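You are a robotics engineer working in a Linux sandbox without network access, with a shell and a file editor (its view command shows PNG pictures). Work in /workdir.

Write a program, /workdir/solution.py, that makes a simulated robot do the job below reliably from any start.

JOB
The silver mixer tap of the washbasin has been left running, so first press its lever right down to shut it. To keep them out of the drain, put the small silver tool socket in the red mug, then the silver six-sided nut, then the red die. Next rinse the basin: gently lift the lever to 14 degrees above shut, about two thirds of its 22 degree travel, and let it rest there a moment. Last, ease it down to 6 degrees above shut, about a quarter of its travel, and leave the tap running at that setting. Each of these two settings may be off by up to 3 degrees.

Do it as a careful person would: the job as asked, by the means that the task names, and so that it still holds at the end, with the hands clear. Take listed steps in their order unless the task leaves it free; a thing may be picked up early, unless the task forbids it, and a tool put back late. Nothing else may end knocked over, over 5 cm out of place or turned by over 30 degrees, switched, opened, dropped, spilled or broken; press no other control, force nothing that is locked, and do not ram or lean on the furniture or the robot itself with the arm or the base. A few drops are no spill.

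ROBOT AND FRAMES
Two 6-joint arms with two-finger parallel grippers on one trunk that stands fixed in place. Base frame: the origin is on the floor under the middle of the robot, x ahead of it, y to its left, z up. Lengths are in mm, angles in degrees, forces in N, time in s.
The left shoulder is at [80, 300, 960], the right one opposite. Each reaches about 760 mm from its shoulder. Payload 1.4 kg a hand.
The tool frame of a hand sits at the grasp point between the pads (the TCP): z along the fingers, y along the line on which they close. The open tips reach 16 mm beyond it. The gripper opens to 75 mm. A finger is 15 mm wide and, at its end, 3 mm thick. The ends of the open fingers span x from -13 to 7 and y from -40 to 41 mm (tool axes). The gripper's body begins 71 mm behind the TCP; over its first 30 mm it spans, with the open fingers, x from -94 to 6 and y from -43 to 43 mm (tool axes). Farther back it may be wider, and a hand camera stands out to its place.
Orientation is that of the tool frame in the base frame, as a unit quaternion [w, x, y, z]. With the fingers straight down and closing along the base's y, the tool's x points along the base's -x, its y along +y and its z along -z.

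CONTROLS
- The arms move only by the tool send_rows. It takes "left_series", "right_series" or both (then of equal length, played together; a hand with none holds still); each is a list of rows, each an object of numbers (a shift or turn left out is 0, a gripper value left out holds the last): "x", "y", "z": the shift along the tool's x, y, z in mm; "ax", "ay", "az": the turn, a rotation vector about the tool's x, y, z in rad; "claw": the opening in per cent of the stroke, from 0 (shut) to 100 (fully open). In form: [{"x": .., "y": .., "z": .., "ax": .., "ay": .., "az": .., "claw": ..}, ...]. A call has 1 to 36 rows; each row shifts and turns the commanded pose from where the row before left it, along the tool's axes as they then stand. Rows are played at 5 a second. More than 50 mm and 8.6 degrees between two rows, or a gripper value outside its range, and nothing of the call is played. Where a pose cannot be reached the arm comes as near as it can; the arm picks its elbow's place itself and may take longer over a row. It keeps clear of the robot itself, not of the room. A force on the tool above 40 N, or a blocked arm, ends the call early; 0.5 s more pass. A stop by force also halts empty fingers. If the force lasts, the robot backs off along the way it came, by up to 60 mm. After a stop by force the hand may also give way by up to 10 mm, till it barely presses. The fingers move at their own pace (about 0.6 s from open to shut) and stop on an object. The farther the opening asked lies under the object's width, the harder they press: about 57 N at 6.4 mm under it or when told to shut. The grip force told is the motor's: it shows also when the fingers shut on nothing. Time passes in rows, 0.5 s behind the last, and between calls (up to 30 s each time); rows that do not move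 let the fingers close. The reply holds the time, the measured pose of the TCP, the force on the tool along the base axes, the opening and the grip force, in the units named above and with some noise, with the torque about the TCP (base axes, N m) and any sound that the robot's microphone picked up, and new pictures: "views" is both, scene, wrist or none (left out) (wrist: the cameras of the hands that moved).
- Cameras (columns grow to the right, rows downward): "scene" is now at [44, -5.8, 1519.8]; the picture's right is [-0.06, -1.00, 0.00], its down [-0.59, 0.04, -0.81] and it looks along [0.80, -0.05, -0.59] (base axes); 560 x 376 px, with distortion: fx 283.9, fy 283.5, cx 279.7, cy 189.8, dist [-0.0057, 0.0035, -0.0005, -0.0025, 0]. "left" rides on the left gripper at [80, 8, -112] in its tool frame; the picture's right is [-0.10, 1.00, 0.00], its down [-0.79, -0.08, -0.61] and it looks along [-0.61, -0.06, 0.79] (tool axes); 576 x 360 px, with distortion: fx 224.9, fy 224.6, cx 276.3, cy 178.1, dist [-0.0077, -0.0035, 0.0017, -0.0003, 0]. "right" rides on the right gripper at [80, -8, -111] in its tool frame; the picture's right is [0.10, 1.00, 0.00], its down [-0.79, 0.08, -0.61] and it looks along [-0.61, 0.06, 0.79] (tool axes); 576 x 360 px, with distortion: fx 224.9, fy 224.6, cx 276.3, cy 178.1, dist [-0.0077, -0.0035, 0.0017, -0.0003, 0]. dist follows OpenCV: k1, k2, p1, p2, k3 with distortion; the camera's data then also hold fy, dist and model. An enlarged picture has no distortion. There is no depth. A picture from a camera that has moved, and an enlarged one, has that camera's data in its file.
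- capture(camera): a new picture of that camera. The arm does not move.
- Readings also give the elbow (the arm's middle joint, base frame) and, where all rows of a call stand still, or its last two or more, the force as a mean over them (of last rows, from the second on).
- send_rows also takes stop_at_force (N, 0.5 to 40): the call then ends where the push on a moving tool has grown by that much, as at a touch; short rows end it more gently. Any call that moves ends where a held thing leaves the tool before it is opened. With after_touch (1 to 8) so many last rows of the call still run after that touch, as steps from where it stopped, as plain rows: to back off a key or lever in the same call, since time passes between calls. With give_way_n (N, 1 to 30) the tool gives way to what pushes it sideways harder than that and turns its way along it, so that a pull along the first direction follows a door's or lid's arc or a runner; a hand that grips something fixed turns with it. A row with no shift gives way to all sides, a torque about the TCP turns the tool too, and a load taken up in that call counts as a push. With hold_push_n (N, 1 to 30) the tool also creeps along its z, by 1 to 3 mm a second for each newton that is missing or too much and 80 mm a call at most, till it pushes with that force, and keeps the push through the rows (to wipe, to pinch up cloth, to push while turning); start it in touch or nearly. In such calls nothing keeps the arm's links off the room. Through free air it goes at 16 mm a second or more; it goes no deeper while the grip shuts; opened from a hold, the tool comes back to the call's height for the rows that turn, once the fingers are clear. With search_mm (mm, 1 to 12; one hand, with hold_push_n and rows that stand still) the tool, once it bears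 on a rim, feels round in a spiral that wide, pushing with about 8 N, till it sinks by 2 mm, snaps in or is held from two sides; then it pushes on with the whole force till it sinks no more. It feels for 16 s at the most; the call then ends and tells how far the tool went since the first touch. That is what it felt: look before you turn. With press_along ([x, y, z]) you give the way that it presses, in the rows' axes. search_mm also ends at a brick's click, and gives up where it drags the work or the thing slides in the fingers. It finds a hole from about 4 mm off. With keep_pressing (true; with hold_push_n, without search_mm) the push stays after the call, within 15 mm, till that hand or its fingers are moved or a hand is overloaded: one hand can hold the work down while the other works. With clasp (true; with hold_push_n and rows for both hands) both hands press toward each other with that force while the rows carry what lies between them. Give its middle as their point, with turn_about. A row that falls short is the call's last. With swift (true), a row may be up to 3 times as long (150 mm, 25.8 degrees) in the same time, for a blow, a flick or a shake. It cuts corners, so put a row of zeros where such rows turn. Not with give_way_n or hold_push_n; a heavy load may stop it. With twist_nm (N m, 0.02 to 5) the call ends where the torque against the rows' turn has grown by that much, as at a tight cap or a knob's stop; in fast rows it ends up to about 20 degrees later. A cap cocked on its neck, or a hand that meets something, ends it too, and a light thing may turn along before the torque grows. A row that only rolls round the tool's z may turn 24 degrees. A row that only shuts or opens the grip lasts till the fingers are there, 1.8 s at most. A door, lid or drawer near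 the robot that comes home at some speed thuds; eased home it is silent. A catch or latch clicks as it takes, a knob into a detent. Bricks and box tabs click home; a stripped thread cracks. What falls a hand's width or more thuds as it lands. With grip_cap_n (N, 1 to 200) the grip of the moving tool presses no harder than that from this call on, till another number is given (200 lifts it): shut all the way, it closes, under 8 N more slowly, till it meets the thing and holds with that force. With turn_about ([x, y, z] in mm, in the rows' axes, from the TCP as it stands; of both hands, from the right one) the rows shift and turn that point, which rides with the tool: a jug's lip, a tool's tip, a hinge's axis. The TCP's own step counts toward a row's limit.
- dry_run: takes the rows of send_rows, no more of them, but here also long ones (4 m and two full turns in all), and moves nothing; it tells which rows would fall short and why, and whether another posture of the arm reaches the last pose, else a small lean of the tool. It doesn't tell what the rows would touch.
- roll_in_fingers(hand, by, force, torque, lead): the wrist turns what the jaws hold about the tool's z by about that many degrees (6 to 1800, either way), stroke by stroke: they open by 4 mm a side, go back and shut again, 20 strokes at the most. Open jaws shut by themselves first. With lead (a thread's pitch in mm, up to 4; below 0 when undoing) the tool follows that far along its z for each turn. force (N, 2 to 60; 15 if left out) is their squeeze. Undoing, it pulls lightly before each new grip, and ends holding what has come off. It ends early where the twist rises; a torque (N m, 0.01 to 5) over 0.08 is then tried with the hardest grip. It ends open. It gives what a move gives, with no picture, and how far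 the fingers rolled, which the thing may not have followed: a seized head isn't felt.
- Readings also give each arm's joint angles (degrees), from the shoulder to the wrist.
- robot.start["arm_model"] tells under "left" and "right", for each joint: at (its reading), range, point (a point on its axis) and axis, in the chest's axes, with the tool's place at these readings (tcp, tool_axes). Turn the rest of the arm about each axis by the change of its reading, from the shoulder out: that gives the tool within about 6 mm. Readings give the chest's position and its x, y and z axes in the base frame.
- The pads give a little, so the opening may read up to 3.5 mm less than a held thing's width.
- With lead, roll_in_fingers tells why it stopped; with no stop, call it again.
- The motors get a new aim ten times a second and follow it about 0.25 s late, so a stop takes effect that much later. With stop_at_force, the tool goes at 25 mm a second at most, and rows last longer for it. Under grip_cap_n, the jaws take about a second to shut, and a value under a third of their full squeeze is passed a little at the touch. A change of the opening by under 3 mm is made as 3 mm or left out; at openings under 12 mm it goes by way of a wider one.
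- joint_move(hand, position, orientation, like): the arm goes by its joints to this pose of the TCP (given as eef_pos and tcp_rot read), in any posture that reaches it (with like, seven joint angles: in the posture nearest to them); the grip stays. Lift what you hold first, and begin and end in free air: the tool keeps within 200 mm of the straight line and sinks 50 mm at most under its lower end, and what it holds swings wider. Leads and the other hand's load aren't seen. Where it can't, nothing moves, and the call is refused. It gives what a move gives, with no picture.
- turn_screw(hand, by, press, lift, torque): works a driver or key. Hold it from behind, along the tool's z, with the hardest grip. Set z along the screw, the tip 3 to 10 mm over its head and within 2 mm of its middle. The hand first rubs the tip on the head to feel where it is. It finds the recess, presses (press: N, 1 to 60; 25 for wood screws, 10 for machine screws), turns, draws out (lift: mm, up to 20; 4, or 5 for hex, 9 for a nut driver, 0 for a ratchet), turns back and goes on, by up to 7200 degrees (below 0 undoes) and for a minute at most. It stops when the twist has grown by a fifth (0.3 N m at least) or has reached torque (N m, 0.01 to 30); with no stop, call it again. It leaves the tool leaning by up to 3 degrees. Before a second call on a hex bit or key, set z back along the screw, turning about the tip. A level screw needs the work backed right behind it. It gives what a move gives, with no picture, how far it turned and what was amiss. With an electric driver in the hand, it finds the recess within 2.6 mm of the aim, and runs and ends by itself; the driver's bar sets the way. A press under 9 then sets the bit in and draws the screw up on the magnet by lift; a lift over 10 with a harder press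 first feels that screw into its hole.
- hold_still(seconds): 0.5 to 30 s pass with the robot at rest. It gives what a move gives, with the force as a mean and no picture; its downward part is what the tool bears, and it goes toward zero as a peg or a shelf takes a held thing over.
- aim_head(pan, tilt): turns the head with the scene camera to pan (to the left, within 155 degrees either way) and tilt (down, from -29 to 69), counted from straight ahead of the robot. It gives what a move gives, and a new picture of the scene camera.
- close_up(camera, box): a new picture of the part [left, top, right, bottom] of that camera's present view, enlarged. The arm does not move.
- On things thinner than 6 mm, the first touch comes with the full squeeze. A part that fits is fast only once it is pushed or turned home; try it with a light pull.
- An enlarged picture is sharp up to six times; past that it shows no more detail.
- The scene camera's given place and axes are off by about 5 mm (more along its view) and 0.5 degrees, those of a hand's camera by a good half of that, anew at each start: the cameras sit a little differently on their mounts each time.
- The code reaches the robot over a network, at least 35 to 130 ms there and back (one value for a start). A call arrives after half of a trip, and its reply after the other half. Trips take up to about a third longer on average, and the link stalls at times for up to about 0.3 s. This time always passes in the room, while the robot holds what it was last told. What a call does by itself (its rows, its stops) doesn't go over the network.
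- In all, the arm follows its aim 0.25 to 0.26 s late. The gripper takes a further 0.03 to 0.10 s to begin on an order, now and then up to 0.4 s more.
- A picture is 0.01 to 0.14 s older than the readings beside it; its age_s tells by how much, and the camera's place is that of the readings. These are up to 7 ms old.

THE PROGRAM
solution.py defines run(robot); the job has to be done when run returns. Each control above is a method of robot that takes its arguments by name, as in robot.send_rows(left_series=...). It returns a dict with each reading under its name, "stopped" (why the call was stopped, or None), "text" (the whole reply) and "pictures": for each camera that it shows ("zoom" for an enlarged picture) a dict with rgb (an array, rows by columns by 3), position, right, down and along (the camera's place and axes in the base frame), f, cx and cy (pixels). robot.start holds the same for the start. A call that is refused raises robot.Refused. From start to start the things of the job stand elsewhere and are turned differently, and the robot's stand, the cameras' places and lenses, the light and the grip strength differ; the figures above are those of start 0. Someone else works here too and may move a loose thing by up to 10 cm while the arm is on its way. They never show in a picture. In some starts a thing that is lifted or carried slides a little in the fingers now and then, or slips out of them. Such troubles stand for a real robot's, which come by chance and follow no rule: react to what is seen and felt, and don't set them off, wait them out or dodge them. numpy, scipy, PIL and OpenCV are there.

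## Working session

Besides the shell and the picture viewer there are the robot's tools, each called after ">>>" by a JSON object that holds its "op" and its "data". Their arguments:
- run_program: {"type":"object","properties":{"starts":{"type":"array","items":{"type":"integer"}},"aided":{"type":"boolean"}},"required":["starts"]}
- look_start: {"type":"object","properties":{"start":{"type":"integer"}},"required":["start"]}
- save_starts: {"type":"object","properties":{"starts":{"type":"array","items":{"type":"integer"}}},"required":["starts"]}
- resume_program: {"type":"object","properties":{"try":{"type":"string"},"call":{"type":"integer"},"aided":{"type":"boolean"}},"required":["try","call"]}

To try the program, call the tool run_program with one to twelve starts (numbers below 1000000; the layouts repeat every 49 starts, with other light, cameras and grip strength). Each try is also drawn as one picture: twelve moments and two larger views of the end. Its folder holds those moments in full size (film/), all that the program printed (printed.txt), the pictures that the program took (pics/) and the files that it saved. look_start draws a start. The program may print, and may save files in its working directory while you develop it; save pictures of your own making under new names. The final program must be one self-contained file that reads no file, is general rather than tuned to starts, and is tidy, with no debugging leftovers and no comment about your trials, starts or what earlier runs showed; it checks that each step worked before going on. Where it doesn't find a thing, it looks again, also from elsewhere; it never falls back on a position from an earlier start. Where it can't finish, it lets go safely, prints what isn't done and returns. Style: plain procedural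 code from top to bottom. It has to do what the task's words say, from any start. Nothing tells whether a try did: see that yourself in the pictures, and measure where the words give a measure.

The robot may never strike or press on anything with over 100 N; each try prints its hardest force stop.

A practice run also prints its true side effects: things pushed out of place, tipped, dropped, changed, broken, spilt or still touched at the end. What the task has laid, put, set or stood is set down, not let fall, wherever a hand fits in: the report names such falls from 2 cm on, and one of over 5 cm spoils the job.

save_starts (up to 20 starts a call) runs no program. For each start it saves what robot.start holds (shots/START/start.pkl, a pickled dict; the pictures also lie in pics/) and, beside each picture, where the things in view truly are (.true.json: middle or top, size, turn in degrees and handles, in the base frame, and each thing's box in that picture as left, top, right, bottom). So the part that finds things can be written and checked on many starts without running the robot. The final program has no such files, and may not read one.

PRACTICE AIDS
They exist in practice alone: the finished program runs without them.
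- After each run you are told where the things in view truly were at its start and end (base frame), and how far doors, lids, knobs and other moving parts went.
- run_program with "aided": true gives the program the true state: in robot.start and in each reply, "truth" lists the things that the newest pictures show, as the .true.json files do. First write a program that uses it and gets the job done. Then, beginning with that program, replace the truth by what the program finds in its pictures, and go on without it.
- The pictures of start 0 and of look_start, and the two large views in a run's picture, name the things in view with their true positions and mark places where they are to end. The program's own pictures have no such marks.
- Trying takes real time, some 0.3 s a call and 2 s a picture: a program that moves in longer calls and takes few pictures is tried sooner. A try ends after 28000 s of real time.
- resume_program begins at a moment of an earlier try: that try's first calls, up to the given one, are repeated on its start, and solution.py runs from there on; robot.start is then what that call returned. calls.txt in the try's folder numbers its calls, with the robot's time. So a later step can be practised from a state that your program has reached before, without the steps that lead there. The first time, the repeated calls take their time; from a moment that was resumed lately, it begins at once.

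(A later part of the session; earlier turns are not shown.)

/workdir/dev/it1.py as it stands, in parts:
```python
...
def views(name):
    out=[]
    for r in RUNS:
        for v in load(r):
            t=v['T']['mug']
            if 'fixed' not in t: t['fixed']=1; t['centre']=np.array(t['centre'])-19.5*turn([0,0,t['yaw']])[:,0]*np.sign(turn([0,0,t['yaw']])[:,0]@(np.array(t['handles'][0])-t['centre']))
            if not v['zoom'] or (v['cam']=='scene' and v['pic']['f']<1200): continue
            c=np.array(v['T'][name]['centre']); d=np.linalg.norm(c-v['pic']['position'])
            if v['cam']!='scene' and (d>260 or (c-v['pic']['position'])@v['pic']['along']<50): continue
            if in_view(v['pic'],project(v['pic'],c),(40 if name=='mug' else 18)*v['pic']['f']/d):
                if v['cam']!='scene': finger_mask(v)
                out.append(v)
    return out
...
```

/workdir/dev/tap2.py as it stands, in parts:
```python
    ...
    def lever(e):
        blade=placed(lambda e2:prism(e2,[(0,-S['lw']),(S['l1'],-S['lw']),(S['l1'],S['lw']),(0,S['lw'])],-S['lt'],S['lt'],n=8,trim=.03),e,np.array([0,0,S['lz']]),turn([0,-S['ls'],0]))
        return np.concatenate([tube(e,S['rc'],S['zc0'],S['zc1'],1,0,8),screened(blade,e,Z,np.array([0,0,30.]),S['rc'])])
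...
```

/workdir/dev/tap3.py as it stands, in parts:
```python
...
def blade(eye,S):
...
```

```bash
cd /workdir && cat > src/a_geom.py <<'E'
# ---------------------------------------------------------------- geometry

def unit(v):
    return np.asarray(v, float) / np.linalg.norm(v)


def turn(vector):
    """Rotation matrix of a rotation vector in degrees."""
    return cv2.Rodrigues(np.radians(np.asarray(vector, float)))[0]


def turn_of(R):
    """Rotation vector, in degrees, of a rotation matrix."""
    return Rotation.from_matrix(R).as_rotvec(degrees=True)


def heading(v):
    return np.degrees(np.arctan2(v[1], v[0]))


def wrap(angle, period=360.0):
    return (angle + period / 2) % period - period / 2


def frame(pose):
    """Axes of a pose, which is [x, y, z, lean about x, lean about y, yaw, setting]."""
    return turn([pose[3], pose[4], 0]) @ turn([0, 0, pose[5]])


def project(pic, points):
    """Pixels of base-frame points."""
    d = np.asarray(points, float) - pic["position"]
    depth = np.maximum(d @ pic["along"], 1.0)
    return np.stack([pic["cx"] + pic["f"] * (d @ pic["right"]) / depth,
                     pic["cy"] + pic["f"] * (d @ pic["down"]) / depth], -1)


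def ray(pic, u, v):
    """Line of sight through a pixel, scaled to unit depth."""
    return pic["along"] + (pic["right"] * (u - pic["cx"]) + pic["down"] * (v - pic["cy"])) / pic["f"]


def in_view(pic, pixels, margin=0):
    h, w = pic["rgb"].shape[:2]
    return np.all((pixels >= margin) & (pixels <= np.array([w, h]) - 1 - margin), -1)


# ---------------------------------------------------------------- outlines
# An outline is an array of short 3D strokes, as seen from the point eye. A stroke counts by
# its length in the picture, so a faint edge is drawn shorter and a hidden one with no length.

def strokes(points, weight=1.0):
    middle, half = (points[1:] + points[:-1]) / 2, (points[1:] - points[:-1]) / 2 * weight
    return np.stack([middle - half, middle + half], 1)


def line(a, b, n, weight=1.0):
    return strokes(a + np.outer(np.arange(n + 1) / n, np.subtract(b, a)), weight)


def arc(radius, z, start=0.0, end=2 * np.pi, n=16, weight=1.0):
    a = start + (end - start) * np.arange(n + 1) / n
    return strokes(np.stack([radius * np.cos(a), radius * np.sin(a), 0 * a + z], 1), weight)


def tube(eye, radius, z0, z1, foot, top, n=8):
    """A cylinder along z; foot and top are the weights of its two rings."""
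    facing = np.arctan2(eye[1], eye[0])
    half = np.arccos(min(1.0, radius / max(np.hypot(eye[0], eye[1]), 1e-6)))
    parts = []
    for a in (facing - half, facing + half):
        x, y = radius * np.cos(a), radius * np.sin(a)
        parts.append(line([x, y, z0], [x, y, z1], n, float(half > 0)))
    for z, weight, end_seen in ((z0, foot, eye[2] < z0), (z1, top, eye[2] > z1)):
        if weight:
            parts.append(arc(radius, z, facing - half, facing + half, n, weight))
            parts.append(arc(radius, z, facing + half, facing - half + 2 * np.pi, n, weight * end_seen))
    return np.concatenate(parts)


def prism(eye, sides, apothem, half_height, crease, trim, n):
    """A regular prism along z with a face toward x; crease is the weight of its inner edges."""
    angles = 2 * np.pi * (np.arange(sides) + 0.5) / sides
    a = np.c_[np.cos(angles), np.sin(angles)] * apothem / np.cos(np.pi / sides)
    b = np.roll(a, -1, 0)
    seen = (eye[0] - a[:, 0]) * (b - a)[:, 1] - (eye[1] - a[:, 1]) * (b - a)[:, 0] > 0
    edges = []
    for i in range(sides):
        edges += [([*a[i], z], [*b[i], z], int(seen[i]) + int(eye[2] / z > 1)) for z in (-half_height, half_height)]
        edges.append(([*a[i], -half_height], [*a[i], half_height], int(seen[i]) + int(seen[i - 1])))
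    ends = np.array([e[:2] for e in edges])
    weight = np.array([(0.0, 1.0, crease)[e[2]] for e in edges])
    step = (ends[:, 1] - ends[:, 0]) * (1 - 2 * trim) / n
    middle = ends.mean(1)[:, None] + step[:, None] * (np.arange(n) - (n - 1) / 2)[:, None]
    half = (step * weight[:, None] / 2)[:, None]
    return np.stack([middle - half, middle + half], 2).reshape(-1, 2, 3)


def screened(outline, eye, a, b, radius):
    """The outline without the strokes that a rod from a to b hides."""
    middle = outline.mean(1)
    sight, rod = middle - eye, b - a
    across = sight - np.outer(sight @ rod / (rod @ rod), rod)
    t = np.minimum(across @ (a - eye) / np.maximum((across * across).sum(1), 1e-9), 1.0)
    nearest = eye + sight * t[:, None] - a
    s = nearest @ rod / (rod @ rod)
    hidden = (np.linalg.norm(nearest - np.outer(s, rod), axis=1) < radius) & (s > 0) & (s < 1)
    return np.where(hidden[:, None, None], middle[:, None], outline)
E
cat > src/c_shapes.py <<'E'
def lever_shape(eye):
    """The cap and blade of the shut lever, from its pivot; x points along the blade."""
    below = float((eye - [84, 0, 31]) @ [-0.2, 0, 1] < 0)
    above = float((eye - [84, 0, 36]) @ [-0.1, 0, 1] > 0)
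    parts = [tube(eye, 22.3, -4.2, 14, 1, 0),
             line([83.6, -8.9, 31.4], [83.6, 8.9, 31.4], 5), line([82.6, -8.9, 36.2], [82.6, 8.9, 36.2], 5, 0.6)]
    for side in (-1, 1):
        near = float(side * eye[1] > 9.4)
        parts += [line([22, side * 9.5, 19.4], [80.6, side * 9.4, 30.9], 10, max(near, below)),
                  line([12, side * 8.5, 27.2], [79.6, side * 8.4, 36.2], 10, max(near, above)),
                  line([83.6, side * 8.9, 31.4], [82.9, side * 8.9, 35.7], 2)]
    return np.concatenate(parts)


def tap_shape(eye, lever_angle):
    """The whole tap, from the lever's pivot; x points along the spout."""
    root, slope, lift = -43.7 * UP, turn([0, 98, 0]), turn([0, -lever_angle, 0])
    body = np.concatenate([tube(eye, 22.1, -126, -8, 0, 0, 16), tube(eye, 28.1, -TAP_HEIGHT, -131, 1, 0),
                           tube(eye, 21.3, -6.6, -6.5, 1, 0)])
    spout = tube((eye - root) @ slope, 13.2, 22, 112.6, 0, 1, 12) @ slope.T + root
    return np.concatenate([screened(body, eye, root, root + 112.6 * slope[:, 2], 14),
                           screened(spout, eye, -TAP_HEIGHT * UP, 0 * UP, 22),
                           lever_shape(eye @ lift) @ lift.T])


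def basin_shape(eye, _):
    """The basin's top, from the foot of the tap."""
    return np.concatenate([line([BASIN_BACK, -380, 0], [BASIN_BACK, 380, 0], 60),
                           line([BASIN_FRONT, -350, 0], [BASIN_FRONT, 350, 0], 60),
                           line([-50, -BASIN_SIDE, 0], [350, -BASIN_SIDE, 0], 40),
                           line([-50, BASIN_SIDE, 0], [350, BASIN_SIDE, 0], 40)])


def socket_shape(eye, tipped):
    R = turn([0, tipped, 0])
    eye = eye @ R
    return np.concatenate([tube(eye, 8.45, -13.1, 13.1, 0.6, 1), arc(5.85, 13.1 * np.sign(eye[2]))]) @ R.T


def nut_shape(eye, tipped):
    R = turn([0, tipped, 0])
    eye = eye @ R
    return np.concatenate([prism(eye, 6, 8.4, 3.8, 0.5, 0.1, 2), arc(4.4, 4 * np.sign(eye[2]))]) @ R.T


def die_shape(eye, _):
    return prism(eye, 4, 7.1, 7.1, 0, 0.18, 4)


def mug_shape(eye, _):
    """The mug, from the middle of its mouth."""
    facing = np.arctan2(eye[1], eye[0])
    return np.concatenate([tube(eye, 39, -92, -0.5, 0.5, 0, 14), arc(36.4, -1, n=32),
                           arc(39, -0.5, facing + 1.4, facing + 2 * np.pi - 1.4)])


def fingertips_shape(eye, opening):
    """The ends of the fingers in the tool frame, as the hand's camera sees them."""
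    parts = []
    for side in (-1, 1):
        inner, outer = side * (opening / 2 - 0.5), side * (opening / 2 + 2)
        parts += [line([3, inner, 16], [-20, inner, -6], 8), line([6.5, inner, 13.4], [6.5, outer, 13.4], 3),
                  line([6.5, outer, 14.5], [6.5, outer + side * 3.7, -6], 8)]
    return np.concatenate(parts)
E
cat > src/b_fit.py <<'E'
# ---------------------------------------------------------------- fitting outlines to pictures

def edge_field(pic, red):
    """Edge strength (0 to 1) and doubled edge direction at each pixel, as two channels."""
    if ("edges", red) not in pic:
        image = cv2.GaussianBlur(np.log(pic["rgb"].astype(np.float32) + 25), (0, 0), 1.0)
        grey = image.mean(2)
        layers = [grey * 0.3, image[..., 0] - image[..., 1]] if red else [grey]
        gx = np.array([cv2.Sobel(a, cv2.CV_32F, 1, 0) for a in layers]) / 8
        gy = np.array([cv2.Sobel(a, cv2.CV_32F, 0, 1) for a in layers]) / 8
        xx, yy, xy = (gx * gx).sum(0), (gy * gy).sum(0), (gx * gy).sum(0)
        floor = 12 * np.median(xx + yy) + (4e-4 if red else 3e-5)
        scale = cv2.dilate(xx + yy, np.ones((3, 3), np.uint8)) + np.float32(floor)
        field = np.dstack([(xx - yy) / scale, 2 * xy / scale])
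        if "hidden" in pic:
            field[pic["hidden"]] = 0
        pic["edges", red] = field
        pic["coarse edges", red] = cv2.GaussianBlur(field, (0, 0), 1.4)[::2, ::2].copy()
    return pic["edges", red]


def outline_in(pic, shape, pose):
    R = frame(pose)
    return shape((pic["position"] - pose[:3]) @ R, pose[6]) @ R.T + pose[:3]


def drawn(pic, outline):
    """Middles, normals and weights of an outline's strokes in a picture."""
    ends = project(pic, outline)
    middle, along = ends.mean(1), ends[:, 1] - ends[:, 0]
    length = np.linalg.norm(along, axis=1)
    normal = np.c_[along[:, 1], -along[:, 0]] / np.maximum(length, 1e-9)[:, None]
    ahead = ((outline - pic["position"]) @ pic["along"]).min(1) > 20
    return middle, normal, np.minimum(length, 20) * ahead


def doubled(normal):
    return np.c_[normal[:, 0] ** 2 - normal[:, 1] ** 2, 2 * normal[:, 0] * normal[:, 1]]


def edge_profiles(pic, red, middle, normal, offsets):
    """How well an edge runs along each stroke, at offsets across it."""
    at = (middle[:, None] + normal[:, None] * offsets[:, None]).astype(np.float32)
    values = cv2.remap(edge_field(pic, red), at[..., 0], at[..., 1], cv2.INTER_LINEAR)
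    return np.einsum("sok,sk->so", values, doubled(normal))


def uncovered(pic, pixels):
    seen = in_view(pic, pixels, 1)
    if "hidden" in pic:
        u, v = np.round(pixels[seen]).astype(int).T
        seen[seen] = ~pic["hidden"][v, u]
    return seen


def agreement(pic, shape, pose, red=False):
    """Share of an outline that lies on edges; one that is mostly out of sight counts for less."""
    middle, normal, weight = drawn(pic, outline_in(pic, shape, pose))
    seen = weight * uncovered(pic, middle)
    on_edge = edge_profiles(pic, red, middle, normal, np.array([-0.7, 0.0, 0.7])).max(1)
    return float(seen @ on_edge / max(seen.sum(), 0.6 * weight.sum(), 1e-9))


def fit(pic, shape, pose, expected, doubt, red=False, spreads=(3, 2, 2, 1.5, 1.5, 1, 1, 1)):
    """Pull a pose onto the edges within about spreads pixels, held to the expected one by doubt."""
    pose, stiffness = np.array(pose, float), np.diag(1 / np.square(doubt))
    for spread in spreads:
        middle, normal, weight = drawn(pic, outline_in(pic, shape, pose))
        offsets = np.linspace(-3 * spread, 3 * spread, 19)
        near = np.maximum(edge_profiles(pic, red, middle, normal, offsets), 0) ** 2
        near *= np.exp(-0.5 * (offsets / spread) ** 2) * spread / 3
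        total = near.sum(1)
        offset = near @ offsets / np.maximum(total, 1e-9)
        weight *= uncovered(pic, middle) * total / (total + 0.3) / (20 * (spread ** 2 + offset ** 2))
        J = np.array([((project(pic, outline_in(pic, shape, pose + step)).mean(1) - middle) * normal).sum(1)
                      for step in 0.02 * np.eye(7)]).T / 0.02
        pose += np.linalg.solve(stiffness + J.T @ (J * weight[:, None]),
                                stiffness @ (expected - pose) + 1.3 * J.T @ (offset * weight))
    return pose


def matches(pic, shape, guess, within, red=False, count=1):
    """The best (score, pose) pairs found by sliding a guess across the view by up to within mm."""
    edge_field(pic, red)
    middle, normal, weight = drawn(pic, outline_in(pic, shape, guess))
    anchor, depth = project(pic, guess[:3]), (guess[:3] - pic["position"]) @ pic["along"]
    cells = np.round((middle - anchor) / 2).astype(int)
    keep = (weight > 0) & (np.abs(cells).max(1) < 300)
    if not keep.any() or depth < 30:
        return []
    low, high = np.minimum(cells[keep].min(0), 0), np.maximum(cells[keep].max(0), 0)
    template = np.zeros((high[1] - low[1] + 1, high[0] - low[0] + 1, 2), np.float32)
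    np.add.at(template, tuple((cells[keep] - low).T[::-1]), (doubled(normal) * weight[:, None])[keep])
    padded = cv2.copyMakeBorder(pic["coarse edges", red], -low[1], high[1], -low[0], high[0], cv2.BORDER_CONSTANT)
    scores = cv2.matchTemplate(padded, template, cv2.TM_CCORR) / weight[keep].sum()
    v, u = 2 * np.indices(scores.shape)
    scores[np.hypot(u - anchor[0], v - anchor[1]) > within * pic["f"] / depth] = 0
    found = []
    for _ in range(count):
        best = np.unravel_index(scores.argmax(), scores.shape)
        if scores[best] > 0:
            found.append((scores[best], np.r_[pic["position"] + depth * ray(pic, u[best], v[best]), guess[3:]]))
        scores[np.hypot(u - u[best], v - v[best]) < 12 * pic["f"] / depth] = 0
    return found


def locate(pic, shape, guesses, within, expected, doubt, red=False, keep=4):
    """The best fitting (pose, agreement) that the guesses lead to."""
    found = sorted((m for guess in guesses for m in matches(pic, shape, guess, within, red)), key=lambda m: -m[0])
    poses = [fit(pic, shape, pose, np.r_[expected[:5], pose[5:]], doubt, red) for _, pose in found[:keep]]
    return max(((pose, agreement(pic, shape, pose, red)) for pose in poses), key=lambda r: r[1], default=(expected, 0.0))


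def scattered(pose, doubt, count):
    """Guesses spread about a pose."""
    return [pose] + list(pose + np.random.default_rng(0).normal(size=(count, 7)) * doubt)
E
cat > src/a0_head.py <<'E'
"""Shut the tap, put the socket, the nut and the die in the mug, then rinse the basin.

Everything is found by fitting the outline of its shape to the edges in a picture. The head's
camera gives the layout; the camera on the hand guides each grasp and measures the lever.
Lengths are in mm and angles in degrees.
"""
import cv2
import numpy as np
from scipy.spatial.transform import Rotation

UP = np.array([0.0, 0.0, 1.0])

# The washbasin, measured from the foot of its tap.
RIM = 850.0
TAP_HEIGHT = 135.0
BASIN_BACK, BASIN_FRONT, BASIN_SIDE = -72.0, 392.0, 399.0

E
cat > dev/vl.py <<'E'
import numpy as np, cv2, pickle, sys, json, glob, time
from scipy.spatial.transform import Rotation
np.set_printoptions(precision=1,suppress=True,linewidth=200)
for f in sorted(glob.glob('/workdir/src/*.py')): exec(compile(open(f).read(),f,'exec'))
def overlay(pic,outline,col=(0,255,0),im=None,sc=1):
    if im is None: im=cv2.resize(pic['rgb'],None,fx=sc,fy=sc,interpolation=cv2.INTER_CUBIC)
    e=project(pic,outline); w=drawn(pic,outline)[2]
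    for (a,b),k in zip(e,w):
        if k>1e-6 and np.abs(a).max()<3000: cv2.line(im,tuple(np.int32(((a+.5)*sc-.5)*16)),tuple(np.int32(((b+.5)*sc-.5)*16)),col,1,cv2.LINE_AA,4)
    return im
def sheet(ims,cols,out='/workdir/dev/t.png',sc=1):
    ims=[cv2.resize(i,None,fx=sc,fy=sc,interpolation=cv2.INTER_AREA) for i in ims]
    H=max(i.shape[0] for i in ims);W=max(i.shape[1] for i in ims)
    m=np.zeros((-(-len(ims)//cols)*H,cols*W,3),np.uint8)
    for k,i in enumerate(ims): m[k//cols*H:k//cols*H+i.shape[0],k%cols*W:k%cols*W+i.shape[1]]=i
    cv2.imwrite(out,m[...,::-1])
def crop(im,c,w,h):
    l=int(np.clip(c[0]-w/2,0,max(0,im.shape[1]-w)));t=int(np.clip(c[1]-h/2,0,max(0,im.shape[0]-h))); return im[t:t+h,l:l+w]
def load(run):
    L=pickle.load(open(f'/workdir/runs/{run}/log.pkl','rb')); st={}; T={}; V=[]
    for i,(n,k,o) in enumerate(L):
        st={**st,**{a:b for a,b in o.items() if a!='pictures'}}
        T={**T,**{t['name']:t for t in o.get('truth',[])}}
        for c,p in o.get('pictures',{}).items():
            V.append(dict(cam=k['camera'] if c=='zoom' else c,zoom=c=='zoom',pic=p,st=st,T=T,i=i,run=run))
    for v in V: v['T']={**T,**v['T']}
    return V
def truetap(T):
    t=T['tap lever']; F=unit(np.cross(UP,t['axis'])); return np.r_[t['pivot'],0,0,heading(F),t['now']]
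def handpose(v):
    q=v['st'][v['cam']+'_tcp_rot']; return np.array(v['st'][v['cam']+'_eef_pos']),Rotation.from_quat(np.roll(q,-1)).as_matrix()
def finger_mask(v):
    p,R=handpose(v); w=v['st'][v['cam']+'_gripper_width']/2; m=np.zeros(v['pic']['rgb'].shape[:2],np.uint8)
    for s in (1,-1):
        for a,b in (((16,-5,0,3),(-14,-35,1,8.5)),((-14,-35,1,8.5),(-60,-96,3,28))):
            P=[(x,s*(w+y),z) for z,x0,y0,y1 in (a,b) for x in (x0,6.5) for y in (y0,y1)]
            cv2.fillConvexPoly(m,cv2.convexHull(np.int32(project(v['pic'],p+np.array(P)@R.T))),1)
    P=[(x,y,z) for x in (-96,6.5) for y in (-47,47) for z in (-60,-100)]
    cv2.fillConvexPoly(m,cv2.convexHull(np.int32(project(v['pic'],p+np.array(P)@R.T))),1)
    r=int(v['pic']['f']*0.03)
    v['pic']['hidden']=cv2.dilate(m,cv2.getStructuringElement(cv2.MORPH_ELLIPSE,(2*r+1,2*r+1)))>0
def shot(n):
    st=pickle.load(open(f'/workdir/shots/{n}/start.pkl','rb'))
    f=glob.glob(f'/workdir/shots/{n}/pics/*scene*.true.json')+glob.glob(f'/workdir/shots/{n}/*scene*.true.json')
    j=json.load(open(f[0])); j=j if isinstance(j,list) else j.get('things',j)
    return st,{t['name']:t for t in j}
E
cat > dev/b1.py <<'E'
from vl import *
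def top_view(pic):
    """The picture redrawn as if the plane of the rim were seen from far above."""
    far, scale, size = 1e5, 4.0, 400
    view = dict(position=np.array([600.0, -150.0, RIM + far]), right=np.array([0.0, -1.0, 0.0]),
                down=np.array([-1.0, 0.0, 0.0]), along=-UP, f=far / scale, cx=size / 2, cy=size / 2)
    v, u = np.indices((size, size))
    at = project(pic, view["position"] + far * ray(view, u[..., None], v[..., None])).astype(np.float32)
    view["rgb"] = cv2.remap(pic["rgb"], at[..., 0], at[..., 1], cv2.INTER_CUBIC, borderMode=cv2.BORDER_REPLICATE)
    view["hidden"] = ~in_view(pic, at, 1)
    return view
def basin(pic):
    view=top_view(pic); mid=np.array([700,-150,RIM,0,0,180,0.])
    return locate(view,basin_shape,[np.r_[mid[:5],y,0] for y in np.arange(120,241,1.5)],800,mid,[999,999,1,.01,.01,5,1],keep=6),view
if __name__=='__main__':
  D=[]
  for n in range(30):
    st,T=shot(n)
    if 'tap lever' in T: D.append((n,st['pictures']['scene'],T))
  for s in (0,2,3,5,10,11,12,16):
    for v in [v for v in load(f'011_start{s}') if v['cam']=='scene' and not v['zoom']][1:]: D.append((f'r{s}',v['pic'],v['T']))
  ims=[]
  for n,pic,T in D:
    t=time.time(); (x,s),view=basin(pic); tt=truetap(T); e=(x[:3]-tt[:3])@frame(tt)
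    print(n,e[:2],'yaw %.1f'%wrap(x[5]-tt[5]),round(s,2),'t %.1f'%(time.time()-t))
    if n in (0,2,3,16,'r16','r2'): ims.append(overlay(view,outline_in(view,basin_shape,x)))
  sheet(ims,4)
E
cd dev && python b1.py
```

```text
0 [-15.4  -3.3] yaw 0.2 0.38 t 0.5
1 [-14.9   2.5] yaw 1.2 0.41 t 0.5
2 [ 4.9 -0.6] yaw -0.3 0.5 t 0.5
3 [-7.5 35.8] yaw -0.7 0.42 t 0.5
4 [-221.5  679.3] yaw 54.8 0.38 t 0.5
5 [   3.2 -126.6] yaw -0.9 0.48 t 0.5
6 [-103.7  596.4] yaw 51.5 0.48 t 0.5
7 [-4.9  6.5] yaw 0.7 0.5 t 0.5
8 [ -9.3 -11. ] yaw 1.4 0.42 t 0.5
9 [-392.9  405.2] yaw 0.6 0.35 t 0.5
10 [-18.7   5.6] yaw 0.5 0.38 t 0.5
11 [ 6.8 -7.9] yaw -0.3 0.48 t 0.5
12 [-361.    78.7] yaw -0.5 0.37 t 0.5
13 [-5.5 -5.1] yaw 0.5 0.43 t 0.5
14 [-211.2  699.3] yaw 51.0 0.47 t 0.5
15 [ 2.5 -3.2] yaw -0.3 0.48 t 0.5
16 [ -1.2 -12.2] yaw -0.3 0.41 t 0.5
17 [-5.7 -7.9] yaw 0.2 0.46 t 0.5
18 [-15.5  33.7] yaw 0.5 0.35 t 0.5
19 [1.7 4.2] yaw 0.9 0.44 t 0.5
20 [ 5.2 -8.1] yaw 0.3 0.49 t 0.5
21 [ 5.1 -7.8] yaw -0.4 0.48 t 0.5
22 [-5.3  7. ] yaw 0.1 0.46 t 0.5
23 [-6.5 -6. ] yaw 0.3 0.52 t 0.5
24 [ -5.7 -10.3] yaw 0.1 0.49 t 0.5
25 [ 283.2 -524.8] yaw -60.1 0.41 t 0.5
26 [-19.7 -10.2] yaw 1.2 0.42 t 0.5
27 [-7.4 -5.7] yaw 0.6 0.5 t 0.5
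28 [-379.   104.8] yaw -0.9 0.33 t 0.5
29 [-8.3 11.7] yaw 0.7 0.43 t 0.5
r0 [-12.9  -3.6] yaw 1.2 0.46 t 0.5
r0 [-12.6  -3.3] yaw 1.3 0.45 t 0.5
r2 [5.5 3.7] yaw -0.2 0.52 t 0.5
r2 [5.  0.4] yaw -0.2 0.53 t 0.5
r3 [-2.4 -2.7] yaw -1.0 0.53 t 0.5
r3 [-7.4 -0.7] yaw -0.8 0.54 t 0.5
r5 [2.7 0.2] yaw -1.1 0.55 t 0.5
r5 [ 2.9 -1. ] yaw -1.0 0.54 t 0.5
r10 [-9.1  6.8] yaw 1.2 0.45 t 0.5
r10 [-9.  7.] yaw 1.3 0.43 t 0.5
r11 [  3.9 -17.7] yaw -0.5 0.51 t 0.5
r11 [  2.3 -16.6] yaw -0.5 0.51 t 0.5
r12 [ 7. -5.] yaw -0.0 0.54 t 0.5
r12 [ 6.8 -5. ] yaw -0.1 0.53 t 0.5
r16 [ -2.8 -11.6] yaw -0.3 0.55 t 0.5
r16 [-8.  -6.6] yaw -0.2 0.55 t 0.5
```

```bash
cd /workdir/dev && cat > b2.py <<'E'
from b1 import *
def basins(pic):
    view=top_view(pic); C=[]
    for yaw in np.arange(110,251,2.0):
        for score,pose in matches(view,basin_shape,np.r_[view['position'][:2],RIM,0,0,yaw,0],800,count=1):
            C.append((score,pose))
    out=[]
    for score,pose in sorted(C,key=lambda c:-c[0])[:16]:
        pose=fit(view,basin_shape,pose,pose,[999,999,1,.01,.01,5,1],spreads=(2,1.5,1))
        g=pose+[0,0,TAP_HEIGHT,0,0,0,20]
        m=matches(pic,tap_shape,g,50)
        if m:
            t=fit(pic,tap_shape,m[0][1],g,[20,20,3,.1,.1,1,5],spreads=(1,1))
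            out.append((agreement(view,basin_shape,pose),m[0][0],agreement(pic,tap_shape,t),t))
    return sorted(out,key=lambda c:-c[0]-c[2])
D=[]
for n in range(30):
    st,T=shot(n)
    if 'tap lever' in T: D.append((n,st['pictures']['scene'],T))
for s in (0,2,3,5,10,11,12,16):
    for v in [v for v in load(f'011_start{s}') if v['cam']=='scene' and not v['zoom']][1:2]: D.append((f'r{s}',v['pic'],v['T']))
for n,pic,T in D:
    t=time.time(); C=basins(pic); tt=truetap(T); ok=[np.linalg.norm(c[3][:2]-tt[:2])<30 for c in C]
    bad=[np.round(c[:3],2).tolist() for c,o in zip(C,ok) if not o][:1]
    print(n,((C[0][3][:3]-tt[:3])@frame(tt)),'yaw %.1f'%wrap(C[0][3][5]-tt[5]),np.round(C[0][:3],2).tolist(),'first ok',ok.index(True) if any(ok) else None,'bad',bad,'t %.1f'%(time.time()-t))
E
python b2.py
```

```text
0 [-9.9  2.2 -0.6] yaw 4.9 [0.3, 0.19, 0.41] first ok 0 bad [[0.3, 0.11, 0.26]] t 0.7
1 [-11.    6.2  -0.2] yaw 1.0 [0.42, 0.17, 0.4] first ok 0 bad [[0.31, 0.09, 0.25]] t 0.7
2 [-44.   -2.5   1.5] yaw -0.3 [0.5, 0.06, 0.18] first ok 1 bad [[0.5, 0.06, 0.18]] t 0.7
3 [-31.2   8.4   0.7] yaw -0.8 [0.42, 0.14, 0.33] first ok None bad [[0.42, 0.14, 0.33]] t 0.8
4 [-7.4 -8.1 -0.5] yaw 6.0 [0.28, 0.15, 0.35] first ok 0 bad [[0.39, 0.05, 0.08]] t 0.7
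5 [ 8.6  8.6 -0.5] yaw -4.9 [0.3, 0.14, 0.31] first ok 0 bad [[0.35, 0.09, 0.22]] t 0.7
6 [-115.2  580.2   -0.1] yaw 51.2 [0.49, 0.05, 0.08] first ok None bad [[0.49, 0.05, 0.08]] t 0.7
7 [ 1.3  6.8 -0.3] yaw 0.5 [0.5, 0.16, 0.4] first ok 0 bad [[0.37, 0.12, 0.21]] t 0.7
8 [ 345.  -534.7    0.8] yaw -57.1 [0.33, 0.1, 0.17] first ok None bad [[0.33, 0.1, 0.17]] t 0.8
9 [ -3.9 -11.1  -0.1] yaw 1.8 [0.37, 0.17, 0.38] first ok 0 bad [[0.33, 0.13, 0.29]] t 0.8
10 [-11.2  10.   -0.2] yaw 0.7 [0.37, 0.18, 0.43] first ok 0 bad [[0.31, 0.08, 0.2]] t 0.8
11 [13.4 -8.2 -0.3] yaw -0.3 [0.48, 0.17, 0.38] first ok 0 bad [[0.32, 0.15, 0.29]] t 0.8
12 [ 4.8  4.9 -0.7] yaw -4.8 [0.3, 0.15, 0.33] first ok 0 bad [[0.4, 0.1, 0.23]] t 0.8
13 [-1.6 -0.  -0.1] yaw 0.6 [0.42, 0.17, 0.38] first ok 0 bad [[0.27, 0.07, 0.25]] t 0.8
14 [17.8 -6.4 -0.4] yaw 0.4 [0.44, 0.16, 0.39] first ok 0 bad [[0.41, 0.06, 0.05]] t 0.8
15 [ 6.4  1.  -0.1] yaw -0.2 [0.48, 0.19, 0.42] first ok 0 bad [[0.46, 0.06, 0.09]] t 0.8
16 [ 8.7 -5.4 -0.3] yaw -0.3 [0.42, 0.08, 0.21] first ok 0 bad [[0.35, 0.09, 0.19]] t 0.7
17 [-2.1 -6.4 -0.1] yaw 0.2 [0.46, 0.15, 0.37] first ok 0 bad [[0.28, 0.11, 0.27]] t 0.7
18 [-10.9   1.2  -0.1] yaw 0.9 [0.37, 0.16, 0.35] first ok 0 bad [[0.31, 0.11, 0.31]] t 0.7
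19 [ 4.7 13.2 -0. ] yaw 0.8 [0.44, 0.18, 0.4] first ok 0 bad [[0.41, 0.13, 0.24]] t 0.8
20 [11.4 -4.7 -0.3] yaw 0.2 [0.5, 0.14, 0.38] first ok 0 bad [[0.29, 0.09, 0.22]] t 0.7
21 [10.5 -8.2 -0.2] yaw -0.8 [0.49, 0.14, 0.34] first ok 0 bad [[0.36, 0.08, 0.2]] t 0.8
22 [ 1.3  7.1 -0.3] yaw 0.1 [0.46, 0.18, 0.41] first ok 0 bad [[0.32, 0.1, 0.26]] t 0.8
23 [ 0.1 -4.2 -0.3] yaw 0.4 [0.5, 0.19, 0.4] first ok 0 bad [[0.35, 0.07, 0.14]] t 0.7
24 [ 0.4 -9.6 -0.3] yaw 0.2 [0.5, 0.19, 0.44] first ok 0 bad [[0.33, 0.11, 0.25]] t 0.8
25 [-8.1  7.5  0. ] yaw 1.1 [0.41, 0.16, 0.36] first ok 0 bad [[0.41, 0.15, 0.29]] t 0.8
26 [-15.2  -4.6  -0.1] yaw 1.1 [0.42, 0.18, 0.44] first ok 0 bad [[0.34, 0.1, 0.23]] t 0.8
27 [39.7 36.2 -1.7] yaw 0.2 [0.46, 0.08, 0.17] first ok 1 bad [[0.46, 0.08, 0.17]] t 0.7
28 [-2.9  1.6 -0. ] yaw 1.2 [0.4, 0.14, 0.37] first ok 0 bad [[0.36, 0.1, 0.18]] t 0.7
29 [-2.8 14.  -0.2] yaw 0.7 [0.43, 0.15, 0.36] first ok 0 bad [[0.26, 0.17, 0.31]] t 0.8
r0 [-7.4  0.9 -0.1] yaw 1.5 [0.45, 0.16, 0.39] first ok 0 bad [[0.32, 0.1, 0.15]] t 0.8
r2 [12.2  2.  -0.3] yaw -0.2 [0.52, 0.2, 0.37] first ok 0 bad [[0.41, 0.05, 0.14]] t 0.8
r3 [-32.8   1.4   0.9] yaw -0.5 [0.53, 0.12, 0.28] first ok None bad [[0.53, 0.12, 0.28]] t 0.8
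r5 [ 8.9  5.4 -0.2] yaw -1.1 [0.55, 0.13, 0.34] first ok 0 bad [[0.56, 0.13, 0.26]] t 0.8
r10 [-6.4  9.  -0. ] yaw 0.8 [0.45, 0.18, 0.4] first ok 0 bad [[0.36, 0.09, 0.14]] t 0.8
r11 [ 10.8 -11.   -0.3] yaw 0.1 [0.51, 0.15, 0.4] first ok 0 bad [[0.32, 0.1, 0.15]] t 0.8
r12 [13.6  1.  -0.2] yaw -0.0 [0.54, 0.14, 0.39] first ok 0 bad [[0.43, 0.11, 0.16]] t 0.8
r16 [-35.2  -3.2   1.1] yaw -0.2 [0.55, 0.11, 0.25] first ok None bad [[0.55, 0.11, 0.25]] t 0.8
```

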